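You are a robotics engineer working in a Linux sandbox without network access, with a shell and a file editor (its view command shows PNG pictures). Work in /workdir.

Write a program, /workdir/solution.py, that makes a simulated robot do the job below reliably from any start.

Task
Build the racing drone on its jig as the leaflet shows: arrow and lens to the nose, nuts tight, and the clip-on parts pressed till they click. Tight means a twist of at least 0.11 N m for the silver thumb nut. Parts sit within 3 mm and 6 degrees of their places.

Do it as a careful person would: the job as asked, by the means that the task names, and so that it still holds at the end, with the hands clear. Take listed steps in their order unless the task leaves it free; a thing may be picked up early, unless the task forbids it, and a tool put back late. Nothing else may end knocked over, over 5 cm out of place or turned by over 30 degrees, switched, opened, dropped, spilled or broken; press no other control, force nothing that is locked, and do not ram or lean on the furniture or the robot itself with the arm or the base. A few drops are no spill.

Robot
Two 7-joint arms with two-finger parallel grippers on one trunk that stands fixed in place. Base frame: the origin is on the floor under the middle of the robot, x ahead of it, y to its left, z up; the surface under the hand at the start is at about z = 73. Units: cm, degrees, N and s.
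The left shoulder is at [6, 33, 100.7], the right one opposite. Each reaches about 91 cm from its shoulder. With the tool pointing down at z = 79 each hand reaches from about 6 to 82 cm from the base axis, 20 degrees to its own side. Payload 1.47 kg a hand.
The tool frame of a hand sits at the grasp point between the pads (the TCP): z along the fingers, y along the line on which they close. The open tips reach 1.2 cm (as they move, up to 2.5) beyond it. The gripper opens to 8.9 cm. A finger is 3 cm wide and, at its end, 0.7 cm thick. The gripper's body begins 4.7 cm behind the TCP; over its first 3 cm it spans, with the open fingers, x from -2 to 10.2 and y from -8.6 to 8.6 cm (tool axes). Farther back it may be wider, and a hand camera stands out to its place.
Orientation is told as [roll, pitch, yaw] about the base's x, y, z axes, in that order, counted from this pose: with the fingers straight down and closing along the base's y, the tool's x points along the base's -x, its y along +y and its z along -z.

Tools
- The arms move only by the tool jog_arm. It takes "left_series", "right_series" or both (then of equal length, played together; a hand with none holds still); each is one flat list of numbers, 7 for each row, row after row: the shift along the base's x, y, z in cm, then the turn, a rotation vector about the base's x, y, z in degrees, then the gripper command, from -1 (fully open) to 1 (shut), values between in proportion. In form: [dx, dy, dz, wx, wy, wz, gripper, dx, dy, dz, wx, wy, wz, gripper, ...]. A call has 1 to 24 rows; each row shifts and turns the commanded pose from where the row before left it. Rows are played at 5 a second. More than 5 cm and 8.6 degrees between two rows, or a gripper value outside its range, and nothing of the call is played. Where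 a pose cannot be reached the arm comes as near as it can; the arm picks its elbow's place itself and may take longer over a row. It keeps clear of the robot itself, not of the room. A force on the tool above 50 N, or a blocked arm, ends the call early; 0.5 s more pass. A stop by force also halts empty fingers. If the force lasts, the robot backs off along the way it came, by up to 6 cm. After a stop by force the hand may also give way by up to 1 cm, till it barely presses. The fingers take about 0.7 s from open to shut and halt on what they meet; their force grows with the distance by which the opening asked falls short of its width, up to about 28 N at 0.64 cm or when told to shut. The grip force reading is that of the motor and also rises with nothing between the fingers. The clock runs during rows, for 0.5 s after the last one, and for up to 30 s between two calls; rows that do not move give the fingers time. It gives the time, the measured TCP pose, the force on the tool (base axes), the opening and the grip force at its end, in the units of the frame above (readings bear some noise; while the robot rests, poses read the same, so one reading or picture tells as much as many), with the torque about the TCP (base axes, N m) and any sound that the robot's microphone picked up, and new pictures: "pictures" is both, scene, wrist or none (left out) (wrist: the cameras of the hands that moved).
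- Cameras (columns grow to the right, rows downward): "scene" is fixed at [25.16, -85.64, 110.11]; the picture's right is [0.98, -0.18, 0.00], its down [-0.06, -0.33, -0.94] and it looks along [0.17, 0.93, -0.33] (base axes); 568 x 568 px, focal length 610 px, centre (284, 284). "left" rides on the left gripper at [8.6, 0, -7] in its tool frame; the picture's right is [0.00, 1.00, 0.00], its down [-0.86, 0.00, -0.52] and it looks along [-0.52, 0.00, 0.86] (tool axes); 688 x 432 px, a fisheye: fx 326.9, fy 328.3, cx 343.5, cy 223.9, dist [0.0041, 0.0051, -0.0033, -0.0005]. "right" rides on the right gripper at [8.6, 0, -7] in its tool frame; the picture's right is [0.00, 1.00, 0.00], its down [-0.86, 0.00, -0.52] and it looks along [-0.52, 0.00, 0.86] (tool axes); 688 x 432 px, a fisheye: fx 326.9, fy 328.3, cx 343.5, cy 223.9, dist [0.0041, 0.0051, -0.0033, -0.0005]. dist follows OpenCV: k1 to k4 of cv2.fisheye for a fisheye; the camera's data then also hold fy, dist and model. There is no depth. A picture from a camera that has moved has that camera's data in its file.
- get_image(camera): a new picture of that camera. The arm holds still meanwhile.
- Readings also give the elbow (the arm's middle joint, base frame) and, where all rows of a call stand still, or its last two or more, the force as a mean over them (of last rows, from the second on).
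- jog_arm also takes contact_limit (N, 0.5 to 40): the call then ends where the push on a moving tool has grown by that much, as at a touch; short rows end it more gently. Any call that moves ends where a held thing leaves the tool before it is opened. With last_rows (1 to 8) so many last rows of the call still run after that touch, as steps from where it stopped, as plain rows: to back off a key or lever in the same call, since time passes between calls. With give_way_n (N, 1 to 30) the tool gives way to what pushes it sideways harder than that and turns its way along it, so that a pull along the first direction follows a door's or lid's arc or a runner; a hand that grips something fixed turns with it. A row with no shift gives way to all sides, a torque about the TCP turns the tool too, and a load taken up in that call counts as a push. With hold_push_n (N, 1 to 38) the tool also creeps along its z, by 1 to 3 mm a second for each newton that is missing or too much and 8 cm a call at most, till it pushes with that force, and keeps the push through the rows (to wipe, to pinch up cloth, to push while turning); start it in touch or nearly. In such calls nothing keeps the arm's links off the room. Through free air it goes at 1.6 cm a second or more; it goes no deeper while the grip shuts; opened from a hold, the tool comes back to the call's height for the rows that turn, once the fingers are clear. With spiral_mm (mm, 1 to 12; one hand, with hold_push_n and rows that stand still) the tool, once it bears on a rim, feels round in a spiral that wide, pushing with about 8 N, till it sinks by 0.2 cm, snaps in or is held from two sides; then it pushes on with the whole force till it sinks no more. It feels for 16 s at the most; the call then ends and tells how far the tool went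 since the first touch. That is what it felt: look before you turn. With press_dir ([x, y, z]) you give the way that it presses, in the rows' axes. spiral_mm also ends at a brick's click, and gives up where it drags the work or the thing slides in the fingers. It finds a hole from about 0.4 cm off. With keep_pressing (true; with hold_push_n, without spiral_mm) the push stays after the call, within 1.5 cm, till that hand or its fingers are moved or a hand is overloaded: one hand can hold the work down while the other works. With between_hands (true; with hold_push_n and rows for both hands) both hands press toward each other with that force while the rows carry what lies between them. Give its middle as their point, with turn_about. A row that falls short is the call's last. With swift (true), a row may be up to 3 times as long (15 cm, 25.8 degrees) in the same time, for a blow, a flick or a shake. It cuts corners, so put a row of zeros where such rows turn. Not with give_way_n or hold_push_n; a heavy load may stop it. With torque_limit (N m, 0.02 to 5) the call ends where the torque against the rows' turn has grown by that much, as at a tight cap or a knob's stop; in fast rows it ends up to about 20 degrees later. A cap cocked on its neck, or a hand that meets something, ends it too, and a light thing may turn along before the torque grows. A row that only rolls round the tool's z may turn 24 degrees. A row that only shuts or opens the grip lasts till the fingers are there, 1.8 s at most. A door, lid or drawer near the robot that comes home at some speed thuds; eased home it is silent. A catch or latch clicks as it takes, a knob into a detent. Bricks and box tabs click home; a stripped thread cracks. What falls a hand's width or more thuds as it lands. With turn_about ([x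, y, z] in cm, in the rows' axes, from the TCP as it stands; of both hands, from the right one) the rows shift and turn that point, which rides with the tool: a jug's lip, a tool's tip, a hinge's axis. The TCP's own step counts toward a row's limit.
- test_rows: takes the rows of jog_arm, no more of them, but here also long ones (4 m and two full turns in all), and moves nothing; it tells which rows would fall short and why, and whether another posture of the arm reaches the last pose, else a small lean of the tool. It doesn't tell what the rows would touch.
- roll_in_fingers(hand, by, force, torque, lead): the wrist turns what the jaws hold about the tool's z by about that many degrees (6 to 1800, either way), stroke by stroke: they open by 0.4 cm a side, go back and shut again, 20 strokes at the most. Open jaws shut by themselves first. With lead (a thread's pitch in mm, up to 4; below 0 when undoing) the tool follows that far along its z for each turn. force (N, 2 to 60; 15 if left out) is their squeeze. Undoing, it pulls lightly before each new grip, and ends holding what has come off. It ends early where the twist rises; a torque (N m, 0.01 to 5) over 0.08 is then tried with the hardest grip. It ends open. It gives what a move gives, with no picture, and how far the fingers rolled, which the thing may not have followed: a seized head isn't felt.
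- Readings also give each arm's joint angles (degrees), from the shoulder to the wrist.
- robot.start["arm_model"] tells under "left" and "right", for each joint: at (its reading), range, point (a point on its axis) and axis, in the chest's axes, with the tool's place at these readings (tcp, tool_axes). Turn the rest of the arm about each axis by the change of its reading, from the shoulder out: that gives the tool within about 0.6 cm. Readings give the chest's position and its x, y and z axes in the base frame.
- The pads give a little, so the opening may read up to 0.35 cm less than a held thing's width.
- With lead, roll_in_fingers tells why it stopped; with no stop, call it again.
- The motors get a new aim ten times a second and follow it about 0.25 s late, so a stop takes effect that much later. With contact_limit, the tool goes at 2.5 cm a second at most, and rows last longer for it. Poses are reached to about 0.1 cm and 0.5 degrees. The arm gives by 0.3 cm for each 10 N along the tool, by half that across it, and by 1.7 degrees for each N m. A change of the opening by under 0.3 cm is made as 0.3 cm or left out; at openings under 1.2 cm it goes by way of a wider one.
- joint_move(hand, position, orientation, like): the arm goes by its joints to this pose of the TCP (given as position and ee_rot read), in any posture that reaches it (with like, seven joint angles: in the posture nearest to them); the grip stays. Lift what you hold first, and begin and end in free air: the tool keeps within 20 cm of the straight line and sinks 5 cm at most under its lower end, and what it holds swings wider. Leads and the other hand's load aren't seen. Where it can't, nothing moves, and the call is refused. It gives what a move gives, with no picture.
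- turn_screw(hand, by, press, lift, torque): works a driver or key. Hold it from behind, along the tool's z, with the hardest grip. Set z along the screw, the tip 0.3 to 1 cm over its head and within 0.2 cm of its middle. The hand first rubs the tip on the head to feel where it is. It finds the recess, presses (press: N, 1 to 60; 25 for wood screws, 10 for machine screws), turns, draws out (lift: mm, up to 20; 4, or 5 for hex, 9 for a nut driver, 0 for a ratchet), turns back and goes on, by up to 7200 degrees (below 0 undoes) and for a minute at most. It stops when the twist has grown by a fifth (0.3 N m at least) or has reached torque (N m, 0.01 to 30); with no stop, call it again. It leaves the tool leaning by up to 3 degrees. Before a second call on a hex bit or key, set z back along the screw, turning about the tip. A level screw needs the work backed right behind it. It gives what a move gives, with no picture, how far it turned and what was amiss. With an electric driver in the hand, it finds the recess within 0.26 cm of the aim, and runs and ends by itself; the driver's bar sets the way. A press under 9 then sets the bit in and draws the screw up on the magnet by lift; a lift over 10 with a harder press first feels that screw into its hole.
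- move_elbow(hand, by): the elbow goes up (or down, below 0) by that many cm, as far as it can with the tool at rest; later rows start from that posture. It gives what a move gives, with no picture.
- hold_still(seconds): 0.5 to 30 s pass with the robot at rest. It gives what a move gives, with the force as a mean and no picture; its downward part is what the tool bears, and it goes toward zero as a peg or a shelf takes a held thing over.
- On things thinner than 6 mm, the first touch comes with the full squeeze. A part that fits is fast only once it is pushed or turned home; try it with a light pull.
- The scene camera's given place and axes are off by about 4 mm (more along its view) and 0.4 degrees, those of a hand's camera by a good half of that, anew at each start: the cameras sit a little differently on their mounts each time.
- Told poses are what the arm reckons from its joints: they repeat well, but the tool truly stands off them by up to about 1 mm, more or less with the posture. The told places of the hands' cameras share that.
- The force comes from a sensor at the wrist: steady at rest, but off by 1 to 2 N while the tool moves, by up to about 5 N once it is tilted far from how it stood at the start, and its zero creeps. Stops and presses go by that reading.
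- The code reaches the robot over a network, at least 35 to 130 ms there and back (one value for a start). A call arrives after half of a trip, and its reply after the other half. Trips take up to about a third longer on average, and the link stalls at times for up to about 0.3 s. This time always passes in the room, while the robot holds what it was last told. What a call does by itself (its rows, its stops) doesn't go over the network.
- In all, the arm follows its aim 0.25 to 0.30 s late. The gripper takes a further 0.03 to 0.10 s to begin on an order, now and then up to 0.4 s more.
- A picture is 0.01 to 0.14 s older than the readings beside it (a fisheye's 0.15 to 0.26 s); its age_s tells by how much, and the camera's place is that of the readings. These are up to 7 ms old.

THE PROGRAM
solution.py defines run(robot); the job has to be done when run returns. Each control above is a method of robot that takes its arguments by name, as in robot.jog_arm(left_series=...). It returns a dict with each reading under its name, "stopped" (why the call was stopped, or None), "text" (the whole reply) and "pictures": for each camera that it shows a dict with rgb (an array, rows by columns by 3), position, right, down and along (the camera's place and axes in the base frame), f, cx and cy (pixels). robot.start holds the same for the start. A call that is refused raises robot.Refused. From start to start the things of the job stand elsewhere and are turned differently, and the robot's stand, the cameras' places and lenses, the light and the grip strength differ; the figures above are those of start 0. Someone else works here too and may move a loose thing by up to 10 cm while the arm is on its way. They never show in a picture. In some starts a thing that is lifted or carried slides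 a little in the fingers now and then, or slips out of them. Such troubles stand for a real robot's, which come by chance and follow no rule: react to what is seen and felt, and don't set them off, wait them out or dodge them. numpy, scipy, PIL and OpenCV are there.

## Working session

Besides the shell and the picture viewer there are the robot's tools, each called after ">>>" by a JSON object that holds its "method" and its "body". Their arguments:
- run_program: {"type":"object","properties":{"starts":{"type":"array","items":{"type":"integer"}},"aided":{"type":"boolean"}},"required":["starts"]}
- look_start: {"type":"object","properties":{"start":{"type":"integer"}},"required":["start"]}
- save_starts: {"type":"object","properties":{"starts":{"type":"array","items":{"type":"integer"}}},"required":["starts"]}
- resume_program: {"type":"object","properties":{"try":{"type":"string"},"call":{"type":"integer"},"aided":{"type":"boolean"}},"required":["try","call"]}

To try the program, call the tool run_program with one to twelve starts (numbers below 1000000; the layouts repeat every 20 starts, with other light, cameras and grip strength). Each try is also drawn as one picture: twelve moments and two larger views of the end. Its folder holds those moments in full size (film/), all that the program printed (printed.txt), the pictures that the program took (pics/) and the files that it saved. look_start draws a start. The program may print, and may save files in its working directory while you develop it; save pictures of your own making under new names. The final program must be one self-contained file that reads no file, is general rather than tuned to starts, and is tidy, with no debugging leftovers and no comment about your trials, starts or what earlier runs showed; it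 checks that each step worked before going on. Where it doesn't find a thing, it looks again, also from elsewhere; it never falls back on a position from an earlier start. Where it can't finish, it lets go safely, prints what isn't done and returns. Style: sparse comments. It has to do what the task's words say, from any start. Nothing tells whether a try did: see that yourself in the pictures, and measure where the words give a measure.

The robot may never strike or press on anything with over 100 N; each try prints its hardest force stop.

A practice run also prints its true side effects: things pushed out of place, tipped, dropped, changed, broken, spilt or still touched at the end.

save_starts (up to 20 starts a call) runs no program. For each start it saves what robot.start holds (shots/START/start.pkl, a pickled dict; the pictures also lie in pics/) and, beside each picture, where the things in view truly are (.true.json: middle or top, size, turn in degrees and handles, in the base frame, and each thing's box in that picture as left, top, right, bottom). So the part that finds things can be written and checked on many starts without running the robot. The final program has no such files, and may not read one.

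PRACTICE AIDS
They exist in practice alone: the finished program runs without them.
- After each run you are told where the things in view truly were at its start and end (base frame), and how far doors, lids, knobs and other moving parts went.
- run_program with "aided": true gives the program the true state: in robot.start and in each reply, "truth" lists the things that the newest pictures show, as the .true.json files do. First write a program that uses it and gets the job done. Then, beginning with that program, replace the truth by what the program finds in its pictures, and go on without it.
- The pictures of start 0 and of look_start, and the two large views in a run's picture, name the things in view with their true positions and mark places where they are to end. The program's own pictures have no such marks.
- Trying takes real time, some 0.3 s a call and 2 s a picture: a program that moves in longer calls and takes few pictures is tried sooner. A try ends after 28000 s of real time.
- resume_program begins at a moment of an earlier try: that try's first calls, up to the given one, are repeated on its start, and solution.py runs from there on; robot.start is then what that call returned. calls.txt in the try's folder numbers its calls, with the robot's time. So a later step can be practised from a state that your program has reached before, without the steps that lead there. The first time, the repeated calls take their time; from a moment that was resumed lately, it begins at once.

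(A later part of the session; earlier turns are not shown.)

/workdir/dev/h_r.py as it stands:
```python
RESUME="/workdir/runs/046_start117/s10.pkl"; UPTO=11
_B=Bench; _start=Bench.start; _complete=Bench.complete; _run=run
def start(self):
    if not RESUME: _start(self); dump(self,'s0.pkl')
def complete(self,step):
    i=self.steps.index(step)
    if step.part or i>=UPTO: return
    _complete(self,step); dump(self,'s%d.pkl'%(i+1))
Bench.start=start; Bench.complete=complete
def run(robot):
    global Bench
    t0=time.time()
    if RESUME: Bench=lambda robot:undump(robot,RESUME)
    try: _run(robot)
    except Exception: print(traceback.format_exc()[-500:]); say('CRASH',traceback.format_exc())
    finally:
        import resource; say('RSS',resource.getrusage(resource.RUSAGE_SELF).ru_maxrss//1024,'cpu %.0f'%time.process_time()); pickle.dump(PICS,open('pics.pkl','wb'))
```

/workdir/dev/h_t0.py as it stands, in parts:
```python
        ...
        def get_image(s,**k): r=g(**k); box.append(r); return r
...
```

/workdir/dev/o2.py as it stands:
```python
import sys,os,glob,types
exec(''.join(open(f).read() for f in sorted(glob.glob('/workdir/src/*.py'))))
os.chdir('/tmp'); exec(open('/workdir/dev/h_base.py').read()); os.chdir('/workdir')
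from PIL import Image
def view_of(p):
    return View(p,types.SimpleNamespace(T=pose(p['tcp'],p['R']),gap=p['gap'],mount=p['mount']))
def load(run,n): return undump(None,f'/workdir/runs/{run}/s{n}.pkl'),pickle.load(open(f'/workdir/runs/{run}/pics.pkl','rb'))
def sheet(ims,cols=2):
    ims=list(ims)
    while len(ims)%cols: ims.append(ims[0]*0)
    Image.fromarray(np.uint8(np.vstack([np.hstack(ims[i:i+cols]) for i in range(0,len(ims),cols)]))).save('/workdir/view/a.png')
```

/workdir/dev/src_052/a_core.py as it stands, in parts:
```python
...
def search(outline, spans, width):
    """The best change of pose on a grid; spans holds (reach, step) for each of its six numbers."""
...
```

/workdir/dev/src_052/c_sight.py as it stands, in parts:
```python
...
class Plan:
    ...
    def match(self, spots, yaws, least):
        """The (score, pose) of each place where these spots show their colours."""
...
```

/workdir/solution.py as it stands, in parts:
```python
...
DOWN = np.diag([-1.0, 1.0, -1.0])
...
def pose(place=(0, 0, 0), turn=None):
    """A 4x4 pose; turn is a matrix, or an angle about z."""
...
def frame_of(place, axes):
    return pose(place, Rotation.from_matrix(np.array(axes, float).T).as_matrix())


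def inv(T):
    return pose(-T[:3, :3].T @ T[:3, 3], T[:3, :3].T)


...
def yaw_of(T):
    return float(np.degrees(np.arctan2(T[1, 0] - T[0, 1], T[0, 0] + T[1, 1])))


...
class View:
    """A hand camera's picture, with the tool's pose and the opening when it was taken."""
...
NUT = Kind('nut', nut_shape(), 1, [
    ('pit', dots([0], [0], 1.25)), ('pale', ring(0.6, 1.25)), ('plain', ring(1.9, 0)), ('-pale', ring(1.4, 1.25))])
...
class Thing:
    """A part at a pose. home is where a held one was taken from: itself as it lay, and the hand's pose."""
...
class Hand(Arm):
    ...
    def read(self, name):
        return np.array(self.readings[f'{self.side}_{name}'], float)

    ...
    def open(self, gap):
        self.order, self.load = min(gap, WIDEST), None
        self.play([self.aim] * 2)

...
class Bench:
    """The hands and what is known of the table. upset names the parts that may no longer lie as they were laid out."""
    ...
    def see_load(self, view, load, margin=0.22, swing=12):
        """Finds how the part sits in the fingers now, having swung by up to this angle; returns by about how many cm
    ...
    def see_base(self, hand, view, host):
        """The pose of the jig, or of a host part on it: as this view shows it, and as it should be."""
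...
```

View /workdir/view/a.png

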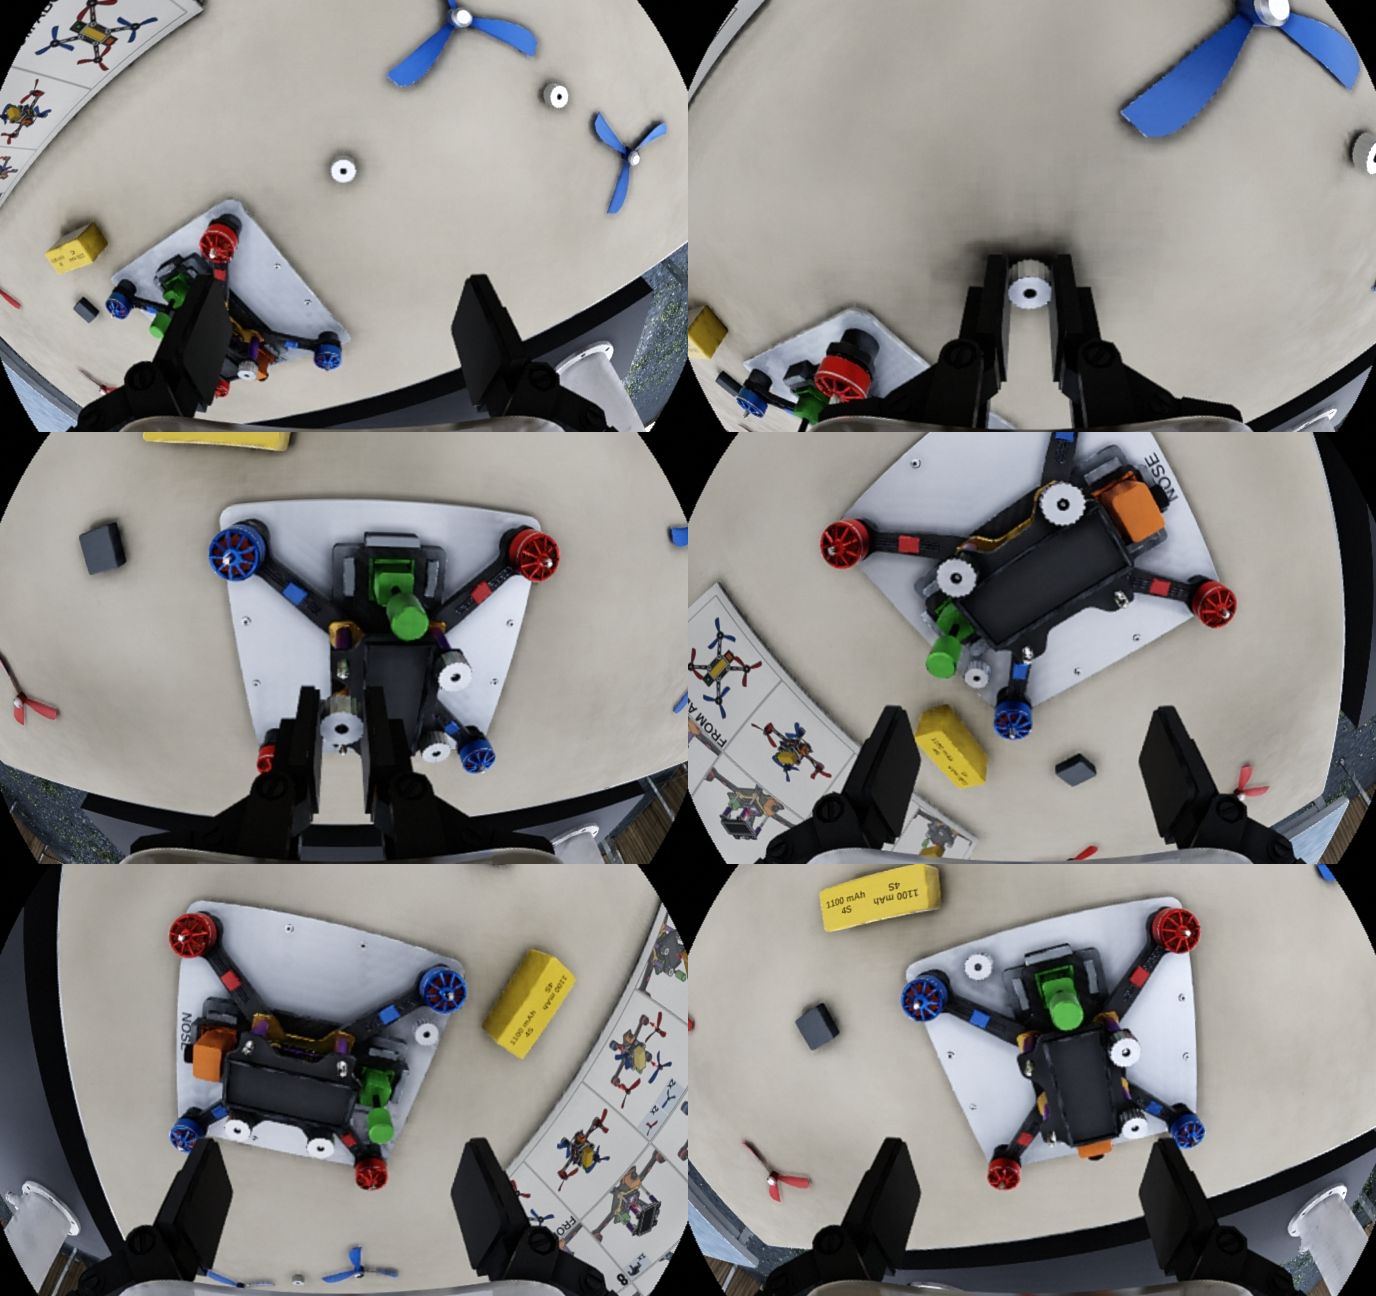

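```bash
cd /workdir; cp solution.py dev/sol_053_final.py; sed 's/UPTO=19/UPTO=13/' dev/h_e2.py > dev/h_r.py; python dev/build.py h_base.py h_r.py; grep -n "note" src/f_task.py
```

```text
2081 lines
163:            self.note('cal', hand.side, len(terms), x[:6], hand.jig[:3, 3], jig[2, 3].round(2), np.sqrt(np.mean(misses(x) ** 2)).round(2))
184:                self.note('refine', thing, 0)
189:        self.note('survey', len(self.loose), 'of', sum(wanted.values()), len(views))
345:        self.note('spot', best, support, options)
363:    def note(self, *args):
397:            self.note('touch', hand, rise, offset(floor, hand.T))
406:        self.note('grip', hand, load.T, inv(grip.T) @ thing.kind.lies)
425:        self.note('load', near, offset(guess, near.T), wide, offset(guess, wide.T))
454:                self.note('fetch', thing.kind.name, hand.side, grip.pitch, thing.place, place[0].place, kind is thing.kind.better)
472:        self.note('jig', jig, offset(hand.jig, jig.T))
482:        self.note('host', fit, offset(guess, fit.T))
510:            self.note('aligned', offset(seat, hand.T @ hand.load.T))
513:            self.note('lowered', offset(seat, hand.T @ hand.load.T), hand.force)
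517:                self.note('felt', offset(seat, hand.T @ hand.load.T), hand.force)
524:                        self.note('pressed', force, hand.clicks - clicks, offset(seat, hand.T @ hand.load.T), hand.force)
543:        self.note('rolled', rolled)
565:            self.note('skew', self.built.index(arm), hand.side, aside.round(2))
599:            self.note('check', fit, miss)
617:        self.note('step', name, hand.side, grip.pitch)
654:                self.note('TROUBLE', trouble)
```

>>> {"method": "run_program", "body": {"starts": [152]}}

```text
start 152: the program ran to its end; ended at 1173 s after 411 calls; force stops 0; side effects: none; picture: runs/054_start152/film.png
truly, at the start (base frame, cm): red motor arm middle [48.5, 31.0, 74.5], turned -1.0 degrees; blue motor arm middle [24.5, -20.2, 74.5], turned -101.0 degrees; red motor arm middle [29.5, 27.9, 74.5], turned -162.0 degrees; blue motor arm middle [40.6, -17.8, 74.5], turned 178.0 degrees; gold clamp plate middle [52.0, 22.1, 74.3], turned -85.0 degrees; green speed board middle [45.1, 53.6, 73.4], turned 160.0 degrees; purple flight board middle [27.9, 7.8, 73.4], turned 92.0 degrees; drone top deck middle [54.1, -44.8, 74.7], turned 67.0 degrees; orange camera pod middle [25.4, 16.8, 74.3], turned 75.0 degrees; green antenna mount middle [59.8, 1.4, 73.9], turned -150.0 degrees; silver thumb nut middle [49.2, -32.6, 73.6], turned 98.0 degrees; silver thumb nut middle [55.2, -0.7, 73.6], turned 89.0 degrees; silver thumb nut middle [51.2, -15.5, 73.6], turned -48.0 degrees; silver thumb nut middle [50.1, -7.9, 73.6], turned -98.0 degrees; yellow clip-in battery middle [58.5, 12.2, 74.6], turned 168.0 degrees; red quick-release propeller middle [37.7, 41.9, 73.8], turned -8.0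 degrees
truly, at the end (base frame, cm): red motor arm middle [38.5, 7.9, 76.3], turned 137.0 degrees; blue motor arm middle [48.4, 8.1, 76.2], turned 47.0 degrees; red motor arm middle [48.5, -1.9, 76.3], turned -45.0 degrees; blue motor arm middle [38.6, -2.0, 76.2], turned -134.0 degrees; gold clamp plate middle [43.5, 3.0, 75.4], turned -90.0 degrees; drone top deck middle [43.6, 3.0, 77.3], turned 90.0 degrees; orange camera pod middle [37.2, 3.0, 76.1], turned -89.0 degrees; green antenna mount middle [49.3, 3.1, 77.7], turned 1.0 degrees; silver thumb nut middle [49.2, -32.6, 73.6], turned 98.0 degrees; silver thumb nut middle [40.8, 0.3, 79.3], turned 55.0 degrees; silver thumb nut middle [46.2, 0.3, 79.3], turned -132.0 degrees; yellow clip-in battery middle [58.5, 12.2, 74.6], turned 168.0 degrees; red quick-release propeller middle [37.7, 41.9, 73.8], turned -8.0 degrees; blue quick-release propeller middle [39.6, -40.6, 73.8], turned -103.0 degrees; red quick-release propeller middle [65.7, 43.4, 73.8], turned 66.0 degrees; blue quick-release propeller middle [57.8, -26.7, 73.8], turned 92.0 degrees
Not done: nut, battery, blue propeller, red propeller, blue propeller, red propeller
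```

```bash
cd /workdir; grep -n "STATE" runs/054_start152/log.txt | tail -4; awk '/STATE s12/{f=1} f' runs/054_start152/log.txt | cut -c1-260 | head -60
```

```text
440:# STATE s10.pkl call 299
548:# STATE s11.pkl call 364
580:# STATE s12.pkl call 383
618:# STATE s13.pkl call 406
# STATE s12.pkl call 383
# step nut right 0
384 right jog_arm {'right_series': 2} -> [46.22  0.25 88.28] [ 0.6 -0.8 70.7] F[ 0.3 -1.6 -0.2] M[ 0.24  0.01 -0.03] gap 8.89 
385 right joint_move {} -> [ 51.32 -15.37  88.33] [ -0.2   0.1 120.2] F[ 0.6 -1.3 -0.6] M[ 0.18  0.05 -0.03] gap 8.89 
386 pic 84
# spot nut score 1.01 sup 0.73 [ 51.3  -15.45  73.03] -0.1
388 right jog_arm {'right_series': 5, 'contact_limit': 8} -> [ 51.37 -15.5   79.71] [ -0.1   0.1 120.7] F[ 0.3 -0.9 -0.8] M[ 0.12  0.01 -0.02] gap 2.77 
389 right jog_arm {'right_series': 14, 'contact_limit': 3} -> [ 51.34 -15.44  75.55] [ -0.1   0.1 120.7] F[ 0.5 -1.5  0. ] M[ 0.22  0.03 -0.02] gap 2.77 stopped in row 12 (right hand): TOUCH
# touch 0.01 [ 0.01 -0.04 -0.01  0.1   0.1   0.19]
390 right jog_arm {'right_series': 2} -> [ 51.31 -15.45  76.15] [ -0.1   0.2 120.7] F[ 0.3 -1.3 -0.6] M[ 0.19  0.   -0.02] gap 2.77 
391 right jog_arm {'right_series': 2} -> [ 51.32 -15.45  76.15] [ -0.1   0.2 120.7] F[ 0.3 -1.5 -0.6] M[ 0.22  0.01 -0.02] gap 1.76 
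# grip gap 1.76 [-0.02  0.01 -0.03  0.12  0.19  0.19]
392 pic 85
# load sup 0.91 [-0.03 -0.03  0.   -0.02  0.23 -0.05] sup 0.94 [-0.07 -0.03  0.04 -0.02  0.22 -0.04]
393 right jog_arm {'right_series': 15} -> [46.36  5.75 84.96] [  0.    0.  149.7] F[ 0.4 -1.5 -0.6] M[ 0.22  0.02 -0.01] gap 1.76 
394 pic 86
# load sup 0.90 [-0.02 -0.    0.   -0.01  0.16 -0.01] sup 0.92 [-0.04  0.    0.03  0.03  1.37 -0.02]
# jig sup 0.81 [-0.06 -0.05  0.03 -0.03  0.01 -0.03]
395 right jog_arm {'right_series': 3, 'contact_limit': 8} -> [46.42  5.79 83.55] [ -0.1   0.  149.7] F[ 0.1 -1.3 -0.7] M[ 0.18 -0.03 -0.02] gap 1.76 
396 right jog_arm {'right_series': 3, 'contact_limit': 8} -> [46.38  5.8  83.52] [ -0.3  -0.4 149.7] F[ 0.5 -1.1 -0.7] M[ 0.15  0.04 -0.01] gap 1.76 
397 right jog_arm {'right_series': 3, 'contact_limit': 8} -> [46.29  5.74 83.52] [ -0.3  -0.4 149.7] F[ 0.2 -1.4 -0.6] M[ 0.2  -0.02 -0.01] gap 1.76 
# aligned [-0.04  0.01  1.71  0.25 -0.02 -0.02]
398 right jog_arm {'right_series': 13, 'contact_limit': 5} -> [46.3   5.75 82.3 ] [ -0.3  -0.4 149.7] F[ 0.4 -1.1 -0.1] M[ 0.18  0.02 -0.03] gap 1.76 stopped in row 13 (right hand): TOUCH
# lowered [-0.03  0.01  0.49  0.25 -0.02 -0.02] [ 0.4 -1.1 -0.1]
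399 right roll_in_fingers {'by': 1800, 'force': 15, 'torque': 0.16, 'lead': 0.8} -> [46.32  5.75 82.18] [ 0.  -0.5 39. ] F[ 0.3 -1.4 -0.9] M[ 0.2   0.   -0.01] gap 2.66 
    fingers rolled: 1010.0 | strokes: 7 | {'stopped': None, 'clock': 1057.5, 'fingers rolled': 1010.0, 'strokes': 7}
400 right roll_in_fingers {'by': 1800, 'force': 15, 'torque': 0.16, 'lead': 0.8} -> [46.26  5.71 81.93] [-0.1  0.2 37.9] F[ 0.1 -1.  -0.9] M[ 0.15 -0.03 -0.02] gap 2.59 
    fingers rolled: 1080.0 | strokes: 7 | {'stopped': None, 'clock': 1127.2, 'fingers rolled': 1080.0, 'strokes': 7}
401 right roll_in_fingers {'by': 1800, 'force': 15, 'torque': 0.16, 'lead': 0.8} -> [46.29  5.74 81.9 ] [  0.3   0.1 111.9] F[-0.1 -1.1 -0.8] M[ 0.16 -0.08 -0.01] gap 2.59 the twist at the wrist rose to the torque asked for
    fingers rolled: 84.0 | strokes: 3 | stopped: the twist at the wrist rose to the torque asked for | {'stopped': 'the twist at the wrist rose to the torque asked for', 'clock': 1149.2, 'fingers rolled': 84.0, 'strokes': 3}
402 right roll_in_fingers {'by': 60, 'force': 15, 'torque': 0.16, 'lead': 0.8} -> [46.29  5.72 81.9 ] [  0.3   0.  106.7] F[ 0.1 -1.2 -0.6] M[ 0.16 -0.04 -0.02] gap 2.59 the twist at the wrist rose to the torque asked for
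    fingers rolled: 1.0 | strokes: 2 | stopped: the twist at the wrist rose to the torque asked for | {'stopped': 'the twist at the wrist rose to the torque asked for', 'clock': 1160.4, 'fingers rolled': 1.0, 'strokes': 2}
# rolled 2204.0
403 right jog_arm {'right_series': 2} -> [46.29  5.72 81.9 ] [  0.3   0.  106.7] F[ 0.  -1.1 -0.6] M[ 0.15 -0.06 -0.02] gap 2.59 
404 right jog_arm {'right_series': 4} -> [46.3   5.73 86.07] [  0.3   0.1 106.7] F[ 0.4 -1.2 -1. ] M[ 0.17  0.01 -0.02] gap 2.59 
405 right jog_arm {'right_series': 2} -> [46.29  5.72 86.07] [  0.3   0.1 106.7] F[ 0.3 -1.  -0.9] M[ 0.15 -0.01 -0.02] gap 8.89 
406 pic 87
# check sup 0.65 [ 0.01  0.04 -0.03 -0.04 -0.06 -0.14]
# STATE s13.pkl call 406
407 right jog_arm {'right_series': 2} -> [46.29  5.72 86.07] [  0.3   0.1 106.7] F[ 0.4 -1.2 -0.9] M[ 0.17  0.01 -0.01] gap 8.89 
408 right jog_arm {'right_series': 3} -> [46.29  5.72 86.07] [  0.3   0.1 106.7] F[ 0.3 -1.  -0.9] M[ 0.15  0.   -0.02] gap 8.89 
409 right jog_arm {'right_series': 2} -> [46.29  5.72 86.07] [  0.3   0.1 106.7] F[ 0.4 -1.1 -0.9] M[ 0.16  0.02 -0.02] gap 8.89 
410 right jog_arm {'right_series': 2} -> [46.24  5.69 88.29] [  0.3   0.1 106.7] F[-0.4 -1.7 -0.9] M[ 0.25 -0.1  -0.02] gap 8.89 
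411 right joint_move {} -> [ 22.03 -60.   109.06] [  0.1   0.  179.9] F[-0.2 -1.3 -1. ] M[ 0.19 -0.08 -0.01] gap 8.89 
# RSS 372 cpu 46
```

```bash
cd /workdir; cat > dev/h_t8.py <<'E'
def run(robot):
    r = robot.start
    def show(tag, r):
        print(tag, r['right_position'], r['right_ee_rot'], r['right_force'], r['right_moment'], r['right_finger_gap'], (r.get('stopped') or '')[:300])
    show('start', r)
    print(r['text'][-500:])
    robot.get_image(camera='right')
    r = robot.jog_arm(right_series=[0, 0, 0, 0, 0, 0, 1] * 12, hold_push_n=10, press_dir=[0, 0, -1], spiral_mm=3)
    show('felt', r)
    print([l for l in r['text'].split('\n') if not l.startswith(('left_', 'right_', 'chest'))])
    robot.get_image(camera='right')
E
cp dev/h_t8.py solution.py
```

```text
(no output)
```

>>> {"method": "resume_program", "body": {"try": "053_start152", "call": 393}}

```text
start 152: the program ran to its end; ended at 1013 s after 3 calls; force stops 0; side effects: quad base is still touched; quad nut2 is still touched; picture: runs/055_start152/film.png
truly, at the start (base frame, cm): red motor arm middle [48.5, 31.0, 74.5], turned -1.0 degrees; blue motor arm middle [24.5, -20.2, 74.5], turned -101.0 degrees; red motor arm middle [29.5, 27.9, 74.5], turned -162.0 degrees; blue motor arm middle [40.6, -17.8, 74.5], turned 178.0 degrees; gold clamp plate middle [52.0, 22.1, 74.3], turned -85.0 degrees; green speed board middle [45.1, 53.6, 73.4], turned 160.0 degrees; purple flight board middle [27.9, 7.8, 73.4], turned 92.0 degrees; drone top deck middle [54.1, -44.8, 74.7], turned 67.0 degrees; orange camera pod middle [25.4, 16.8, 74.3], turned 75.0 degrees; green antenna mount middle [59.8, 1.4, 73.9], turned -150.0 degrees; silver thumb nut middle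 [49.2, -32.6, 73.6], turned 98.0 degrees; silver thumb nut middle [55.2, -0.7, 73.6], turned 89.0 degrees; silver thumb nut middle [51.2, -15.5, 73.6], turned -48.0 degrees; silver thumb nut middle [50.1, -7.9, 73.6], turned -98.0 degrees; yellow clip-in battery middle [58.5, 12.2, 74.6], turned 168.0 degrees; red quick-release propeller middle [37.7, 41.9, 73.8], turned -8.0 degrees
truly, at the end (base frame, cm): red motor arm middle [38.5, 7.9, 76.2], turned 136.0 degrees; blue motor arm middle [48.3, 8.0, 76.2], turned 47.0 degrees; red motor arm middle [48.5, -2.0, 76.2], turned -44.0 degrees; blue motor arm middle [38.6, -2.0, 76.2], turned -135.0 degrees; gold clamp plate middle [43.5, 3.0, 75.4], turned -90.0 degrees; green speed board middle [43.5, 2.9, 76.0], turned 90.0 degrees; purple flight board middle [43.5, 2.9, 76.8], turned -90.0 degrees; drone top deck middle [43.5, 2.9, 77.3], turned 90.0 degrees; orange camera pod middle [37.1, 3.0, 76.1], turned -90.0 degrees; green antenna mount middle [49.3, 3.0, 77.7], turned 0.0 degrees; silver thumb nut middle [49.2, -32.6, 73.6], turned 98.0 degrees; silver thumb nut middle [40.8, 0.3, 79.3], turned 55.0 degrees; silver thumb nut middle [47.1, 6.3, 79.3], turned -22.0 degrees; silver thumb nut middle [46.2, 0.3, 79.3], turned -140.0 degrees; yellow clip-in battery middle [58.5, 12.2, 74.6], turned 168.0 degrees; red quick-release propeller middle [37.7, 41.9, 73.8], turned -8.0 degrees
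start [46.47, 5.9, 82.68] [-0.1, -0.2, 179.9] [0.6, -1.4, 0.0] [0.18, 0.07, -0.02] 1.69 stopped in row 10 (right hand): the force on the tool changed by as much as was asked; the commanded pose now lies on the row's line, as far along as the tool got
ent: [0.18, 0.07, -0.02]
right_finger_gap: 1.69
right_gripper_force: 27.7
right_joint angles: [35.4, 27.2, 9.5, 105.0, -5.5, 48.4, 47.6]
right_elbow: [20.2, -21.91, 124.4]
right joints allow a turn about the tool's z of: [160.0, -250.0]
chest position: [-0.0, 0.02, 100.69]
chest axes: [[1.0, 0.0, 0.0], [0.0, 1.0, 0.0], [0.0, 0.0, 1.0]]
stopped in row 10 (right hand): the force on the tool changed by as much as was asked; the commanded pose now lies on the row's line, as far along as the tool got
felt [47.07, 6.3, 81.56] [0.0, -0.1, 179.7] [1.1, -1.1, 0.0] [0.19, -0.02, -0.01] 1.69 stopped in row 12 (right hand): it sank and bears again, or is held from two sides; the commanded pose is now the measured one
['clock: 1013.2', "right joints allow a turn about the tool's z of: [160.0, -250.0]", 'the right tool went since the first touch: [0.56, 0.36, -1.11]', 'stopped in row 12 (right hand): it sank and bears again, or is held from two sides; the commanded pose is now the measured one']
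```

```bash
cd /workdir; cp dev/sol_053_final.py solution.py; cat > dev/v38.py <<'E'
exec(open('/workdir/dev/o2.py').read())
import json
b,pics=load('054_start152',12)
hand=b.hands[1]
p0=pics[86]
told=inv(pose(p0['tcp'],p0['R']))@frame_of(p0['position'],[p0[k] for k in('right','down','along')])
def pic(n,gap):
    j=json.load(open(f'runs/053_start152/pics/{n}_right.json'))
    j['rgb']=np.array(Image.open(f'runs/053_start152/pics/{n}_right.png').convert('RGB'))
    T=frame_of(j['position'],[j[k] for k in('right','down','along')])@inv(told)
    return View(j,types.SimpleNamespace(T=T,gap=gap,mount=hand.mount))
Bench.note=lambda self,w,*a:print(' ',w,*['sup %.2f'%x.support if isinstance(x,Fit) else x for x in a])
print('load ok run',p0['load'][1][:3,3], 'jig',hand.jig[:3,3])
ld=Thing(NUT,p0['load'][1].copy())
for n in (438,440):
    v=pic(n,1.69); print(n,v.tcp[:3,3],yaw_of(v.tcp@DOWN))
    print(b.see_load(v,ld,swing=0 if n==438 else 12),ld.T[:3,3])
hand.load=ld
seat=b.see_base(hand,v,None)[0]@b.steps[12].goals[0]
print(seat[:3,3], 'tcp over', seat[:3,3]-v.tcp[:3,:3]@ld.T[:3,3])
ims=[pic(438,1.69).rgb,v.rgb,pics[85]['rgb'],pics[86]['rgb']]
sheet([cv2.resize(np.uint8(i[230:350,283:403]),None,fx=4,fy=4,interpolation=cv2.INTER_CUBIC) for i in ims],4)
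E
python dev/v38.py; ls runs/055_start152/pics | tail -6
```

```text
load ok run [-0.05 -0.02  3.11] jig [43.52  3.08 73.05]
444_right.json
444_right.png
446_right.json
446_right.pngTraceback (most recent call last):
  File "/workdir/dev/v38.py", line 16, in <module>
    v=pic(n,1.69); print(n,v.tcp[:3,3],yaw_of(v.tcp@DOWN))
                                              ~~~~~^~~~~
ValueError: matmul: Input operand 1 has a mismatch in its core dimension 0, with gufunc signature (n?,k),(k,m?)->(n?,m?) (size 3 is different from 4)
```

View /workdir/view/a.png

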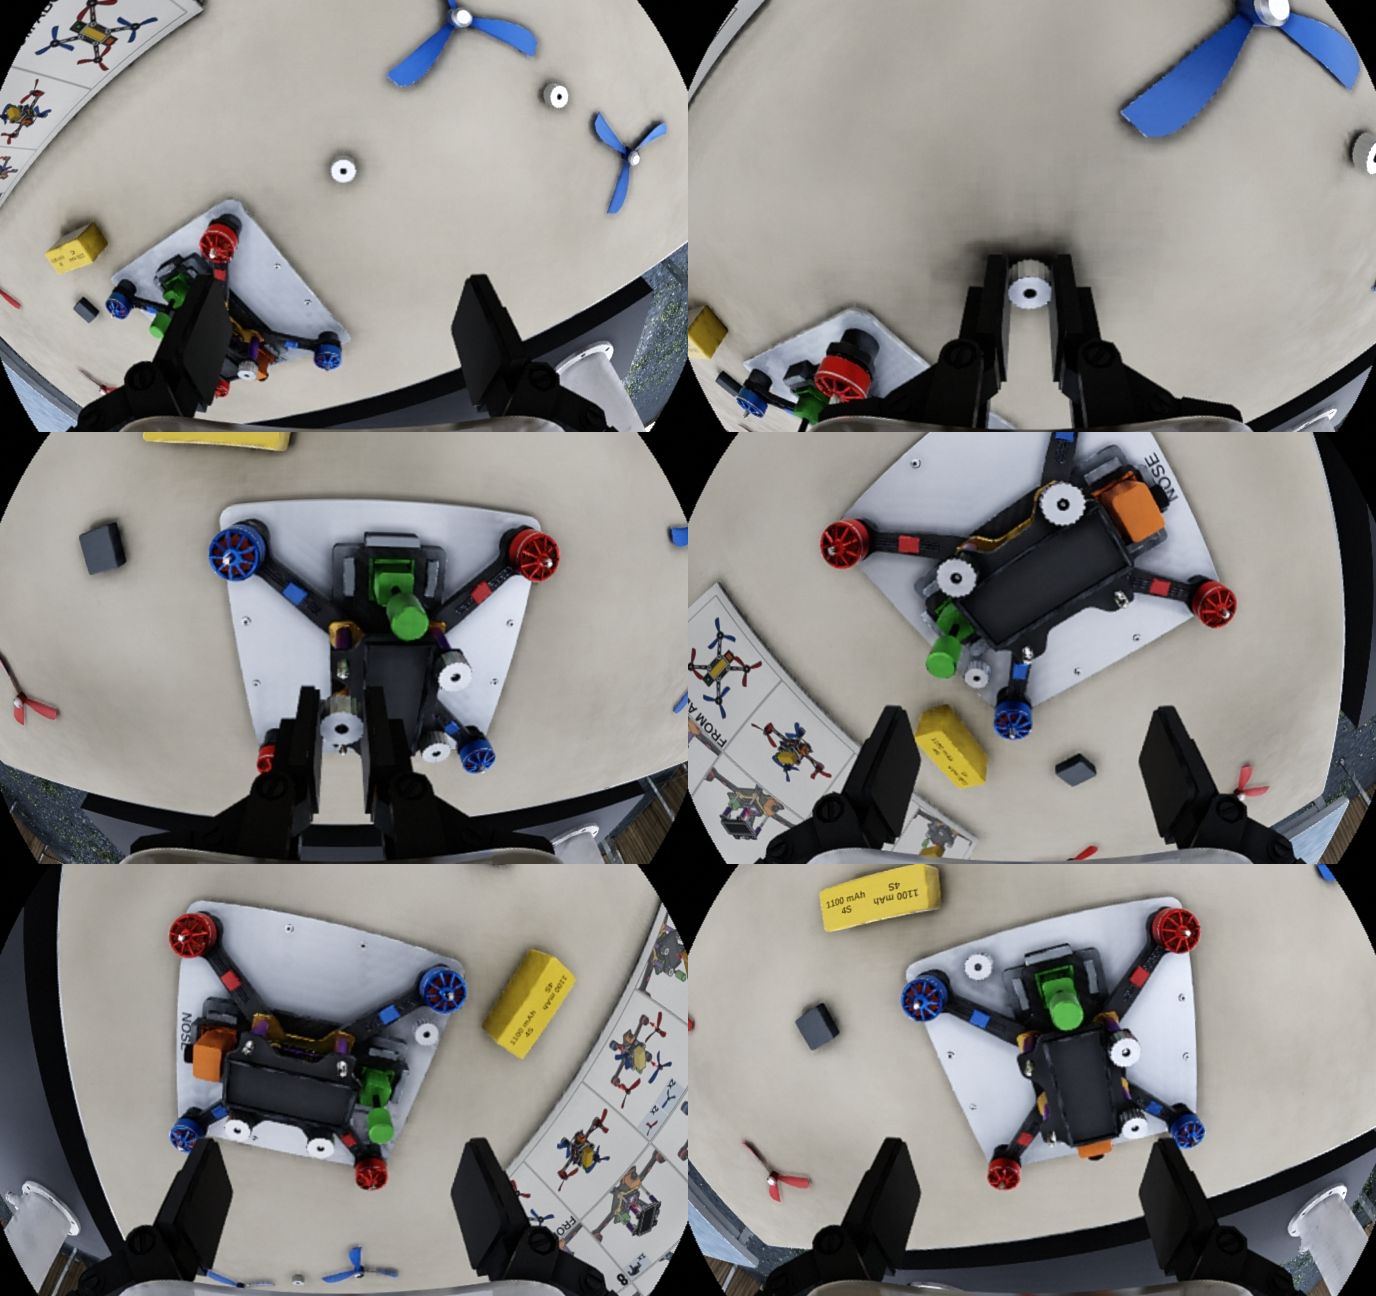

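```bash
cd /workdir; sed -i 's/,yaw_of(v.tcp@DOWN))/)/' dev/v38.py; python dev/v38.py
```

```text
load ok run [-0.05 -0.02  3.11] jig [43.52  3.08 73.05]
438 [ 51.28 -15.41  76.16]
  load sup 0.85 [ 0.05  0.    0.01  0.    0.2  -0.03] sup 0.85 [ 0.04  0.    0.02  0.    0.18 -0.03]
0.0596036494680869 [ 0.01 -0.02  3.12]
440 [46.19  5.79 84.98]
  load sup 0.80 [-0.18  0.01 -0.02 -0.02 -0.06 -0.05] sup 0.83 [ 0.02  0.   -0.24 -0.    1.01 -0.07]
0.18515098500358654 [-0.17 -0.01  3.09]
  jig sup 0.84 [ 0.   -0.01  0.03 -0.01  0.02 -0.1 ]
[46.21  5.78 78.7 ] tcp over [46.4   5.77 81.79]
```

```bash
cd /workdir; cat > dev/v39.py <<'E'
import re,glob,numpy as np,collections
D=collections.defaultdict(list); F=[]
for f in sorted(glob.glob('runs/04[2-9]_*/log.txt')+glob.glob('runs/05[0-2]_*/log.txt')):
    name=None;k=0;L=open(f).read().split('\n')
    for i,l in enumerate(L):
        m=re.match(r'# step (.*) (left|right) (-?\d+)',l)
        if m: name=m[1].replace('red ','').replace('blue ','');k=0
        if l.startswith('# load'):
            k+=1
            v=[float(x) for x in re.findall(r'-?\d+\.\d*',l)]
            if k==2 and len(v)==14:
                n,w=np.array(v[1:7]),np.array(v[8:14]); c=w if v[7]>v[0]+.22 else n
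                D[name].append((np.hypot(c[0],c[2])+abs(c[4])/25,f[5:18],v[0],v[7],n[[0,2]],w[[0,2,4]]))
        if l.startswith('# felt'): F.append((f[5:18],name,l[7:50]))
for n,v in D.items():
    s=np.array([x[0] for x in v]); print(n,len(s),np.percentile(s,[50,90,95]).round(2),np.sort(s)[-16:].round(2))
for x in sorted(D['nut'],key=lambda x:-x[0])[:14]: print(round(x[0],2),*x[1:])
print(len(F)); 
for x in F:
    if x[1] not in('propeller','battery','antenna','camera pod'): print(*x)
v=np.array([[float(y) for y in re.findall(r'-?\d+\.\d*',x[2])][:2] for x in F]); print(np.sort(np.hypot(*v.T))[-10:].round(2))
E
python dev/v39.py
```

```text
arm 193 [0.01 0.03 0.05] [0.04 0.04 0.04 0.04 0.05 0.05 0.05 0.06 0.06 0.06 0.06 0.07 0.07 0.08
 0.08 0.24]
clamp plate 48 [0.03 0.06 0.07] [0.05 0.05 0.05 0.05 0.05 0.05 0.05 0.05 0.05 0.06 0.06 0.06 0.06 0.07
 0.07 0.07]
speed board 48 [0.04 0.05 0.06] [0.04 0.04 0.04 0.04 0.04 0.04 0.04 0.04 0.05 0.05 0.05 0.05 0.05 0.06
 0.07 0.07]
flight board 48 [0.03 0.05 0.06] [0.04 0.04 0.04 0.04 0.04 0.05 0.05 0.05 0.05 0.05 0.05 0.05 0.06 0.06
 0.08 0.15]
antenna 48 [0.02 0.05 0.06] [0.02 0.03 0.03 0.03 0.03 0.04 0.04 0.04 0.04 0.04 0.05 0.05 0.05 0.06
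 0.07 0.11]
camera pod 50 [0.02 0.04 0.1 ] [0.02 0.02 0.02 0.03 0.03 0.03 0.03 0.03 0.03 0.04 0.04 0.04 0.05 0.15
 0.33 0.5 ]
deck 55 [0.02 0.07 0.34] [0.03 0.03 0.03 0.03 0.04 0.04 0.04 0.05 0.06 0.06 0.07 0.26 0.27 0.49
 0.49 0.51]
nut 188 [0.03 0.05 0.06] [0.05 0.05 0.05 0.05 0.05 0.05 0.06 0.06 0.06 0.07 0.07 0.07 0.08 0.09
 0.16 0.17]
battery 49 [0.04 0.13 0.2 ] [0.06 0.06 0.07 0.07 0.08 0.08 0.08 0.09 0.11 0.12 0.12 0.17 0.2  0.2
 0.27 0.28]
propeller 178 [0.02 0.04 0.05] [0.04 0.04 0.04 0.04 0.04 0.05 0.05 0.05 0.05 0.05 0.06 0.06 0.14 0.14
 0.22 0.28]
0.17 048_start132/ 0.69 0.81 [-0.16 -0.02] [-0.31  0.17  1.4 ]
0.16 042_start86/l 0.7 0.96 [-0.01  0.  ] [ 0.   -0.03  3.32]
0.09 042_start97/l 0.66 0.78 [-0.09 -0.01] [-0.02 -0.11  2.82]
0.08 052_start138/ 0.8 0.83 [-0.07 -0.  ] [-0.07 -0.    0.95]
0.07 043_start107/ 0.77 0.8 [-0.07  0.  ] [-0.12  0.07  0.31]
0.07 052_start138/ 0.68 0.79 [-0.07 -0.01] [-0.22  0.19  1.56]
0.07 042_start97/l 0.64 0.66 [-0.07 -0.01] [-0.29  0.29  0.7 ]
0.06 043_start107/ 0.57 0.63 [-0.06 -0.01] [-0.34  0.35  1.01]
0.06 042_start86/l 0.72 0.77 [-0.06 -0.  ] [-0.18  0.16  1.15]
0.06 043_start115/ 0.64 0.76 [-0.06 -0.  ] [-0.25  0.22  0.73]
0.05 048_start128/ 0.88 1.0 [-0.05  0.01] [-0.2   0.19  0.36]
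0.05 046_start123/ 1.0 1.0 [-0.05  0.01] [-0.19  0.17 -0.52]
0.05 043_start108/ 0.79 0.98 [-0.05  0.  ] [-0.22  0.21  0.91]
0.05 043_start115/ 0.69 0.73 [-0.05 -0.  ] [-0.2   0.19 -0.28]
154
042_start79/l nut [-0.05  0.01  0.43  0.46 -1.09 -0.03] [ 0.6
042_start81/l nut [-0.07  0.05  0.41  0.01 -0.37 -0.07] [0.7 
042_start82/l nut [ 0.    0.03  0.48 -0.68 -1.25 -0.01] [0.6 
042_start86/l clamp plate [-0.09  0.14 -0.01 -0.4  -0.11  0.26] [-0.7
043_start108/ deck [ 0.09  0.01  0.44  1.22 -0.4  -0.66] [-0.7
043_start108/ nut [-0.05 -0.03  0.48  0.96 -1.62 -0.42] [0.  
043_start110/ flight board [-0.12  0.21  0.21  1.36 -0.84 -0.31] [-3.8
043_start110/ flight board [-0.13  0.07  0.15  1.41 -0.4   0.15] [-0.7
043_start110/ deck [ 0.06  0.02  0.44  0.2   0.62 -1.51] [-3.7
043_start110/ nut [ 0.03  0.05  0.45 -1.46 -0.79  0.13] [1.3 
043_start111/ nut [-0.04  0.06  0.43  0.47 -1.17 -0.57] [1.4 
043_start111/ nut [-0.09 -0.    0.47 -0.6  -0.92 -0.54] [ 2.1
043_start112/ nut [-0.06 -0.06  0.48  1.19 -1.47  0.09] [-1.3
046_start116/ nut [-0.1   0.04  0.5  -0.64 -1.69  0.06] [0.  
046_start118/ nut [-0.09 -0.03  0.49  0.5  -1.33  0.42] [ 1.3
048_start124/ nut [-0.05 -0.07  0.48  0.06 -1.93 -0.01] [-0.7
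048_start125/ nut [-0.06 -0.02  0.37 -0.07 -0.01  0.01] [0.2 
048_start127/ nut [ 0.03  0.02  0.44  0.37 -1.94 -0.46] [ 0.3
048_start127/ nut [-0.07 -0.03  0.46  0.44 -1.83  0.3 ] [-0.3
048_start128/ nut [ 0.03 -0.04  0.44  1.2  -1.7  -2.25] [ 0.6
048_start129/ nut [ 0.02  0.01  0.45 -0.37 -2.17 -0.02] [0.1 
048_start130/ nut [ 0.01  0.06  0.47 -0.77 -0.84  0.54] [0.8 
048_start130/ nut [-0.08 -0.02  0.48  0.16 -1.51 -0.71] [0.1 
048_start131/ nut [-0.01  0.06  0.49 -0.33 -1.36  0.03] [1.1 
048_start132/ clamp plate [ 0.09  0.11 -0.06 -0.22 -0.09 -0.66] [-3.9
048_start132/ nut [-0.09 -0.02  0.44 -0.   -1.86 -0.25] [-0.7
048_start133/ clamp plate [ 0.07 -0.02 -0.06  0.22 -0.18 -1.  ] [-2.2
048_start146/ nut [-0.01  0.04  0.4  -1.26 -0.9  -2.52] [0.5 
052_start139/ arm [ 0.04 -0.02 -0.   -0.11 -0.06  0.06] [0.1 
052_start139/ nut [-0.07 -0.03  0.41  0.41 -1.37 -0.2 ] [ 1.9
[0.18 0.19 0.19 0.19 0.19 0.2  0.22 0.22 0.23 0.24]
```

```bash
cd /workdir; cat > dev/v40.py <<'E'
import re,glob,numpy as np
for f in sorted(glob.glob('runs/0[345]*/log.txt')):
    L=open(f).read().split('\n'); jig=None
    for i,l in enumerate(L):
        m=re.match(r'# cal \w+ \d+ \[.*?\] \[(.*?)\]',l)
        if m: jig=np.array(m[1].split(),float)
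        if 'TROUBLE' in l and 'slipped' in l and jig is not None:
            P=[(x,np.array(re.search(r'-> \[(.*?)\]',x)[1].split(),float)) for x in L[max(0,i-14):i] if '-> [' in x]
            low=min(P,key=lambda p:p[1][2])[1]; e=P[-1][1]
            r=re.search(r"series': (\d+)",P[-1][0]); s=re.search(r'in row (\d+)',P[-1][0])
            print(f[5:17],l[14:28],'rise %.1f run %.1f jig from %.0f to %.0f'%(e[2]-low[2],np.hypot(*(e-low)[:2]),abs(low-jig)[:2].max(),abs(e-jig)[:2].max()),r and r[1],s and s[1])
E
python dev/v40.py
```

```text
030_start9/l deck slipped o rise 9.9 run 0.1 jig from 53 to 53 24 5
032_start62/ blue arm slipp rise 9.6 run 0.1 jig from 19 to 19 14 4
032_start62/ nut slipped ou rise 10.0 run 5.2 jig from 18 to 13 17 7
032_start64/ red arm slippe rise 9.5 run 0.0 jig from 21 to 21 24 4
032_start65/ nut slipped ou rise 10.0 run 14.4 jig from 20 to 10 18 9
032_start66/ nut slipped ou rise 9.8 run 23.2 jig from 27 to 26 24 14
032_start69/ nut slipped ou rise 10.0 run 10.3 jig from 24 to 19 14 8
036_start60/ blue arm slipp rise 9.5 run 0.0 jig from 12 to 12 14 4
036_start66/ red arm slippe rise 9.3 run 0.1 jig from 13 to 13 24 4
042_start78/ blue arm slipp rise 9.8 run 5.9 jig from 32 to 30 24 7
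042_start79/ blue arm slipp rise 9.5 run 4.8 jig from 27 to 23 24 9
042_start79/ antenna slippe rise 9.5 run 7.5 jig from 11 to 14 11 6
042_start83/ flight board s rise 9.8 run 1.5 jig from 23 to 21 24 6
042_start83/ flight board s rise 10.3 run 13.1 jig from 23 to 12 24 18
042_start97/ nut slipped ou rise 10.0 run 11.3 jig from 19 to 10 16 8
043_start109 battery slippe rise 9.5 run 4.5 jig from 14 to 10 21 8
043_start110 nut slipped ou rise 10.0 run 24.2 jig from 41 to 18 22 12
043_start110 nut slipped ou rise 4.2 run 2.0 jig from 12 to 14 16 16
046_start116 blue arm slipp rise 9.6 run 0.0 jig from 17 to 17 24 4
046_start116 red propeller  rise 9.6 run 11.2 jig from 44 to 34 20 8
046_start120 blue arm slipp rise 9.5 run 0.2 jig from 34 to 34 24 5
052_start136 blue arm slipp rise 9.5 run 0.9 jig from 12 to 12 21 6
052_start137 blue arm slipp rise 9.6 run 7.3 jig from 28 to 22 20 7
052_start139 nut slipped ou rise 10.1 run 4.2 jig from 22 to 19 17 6
```

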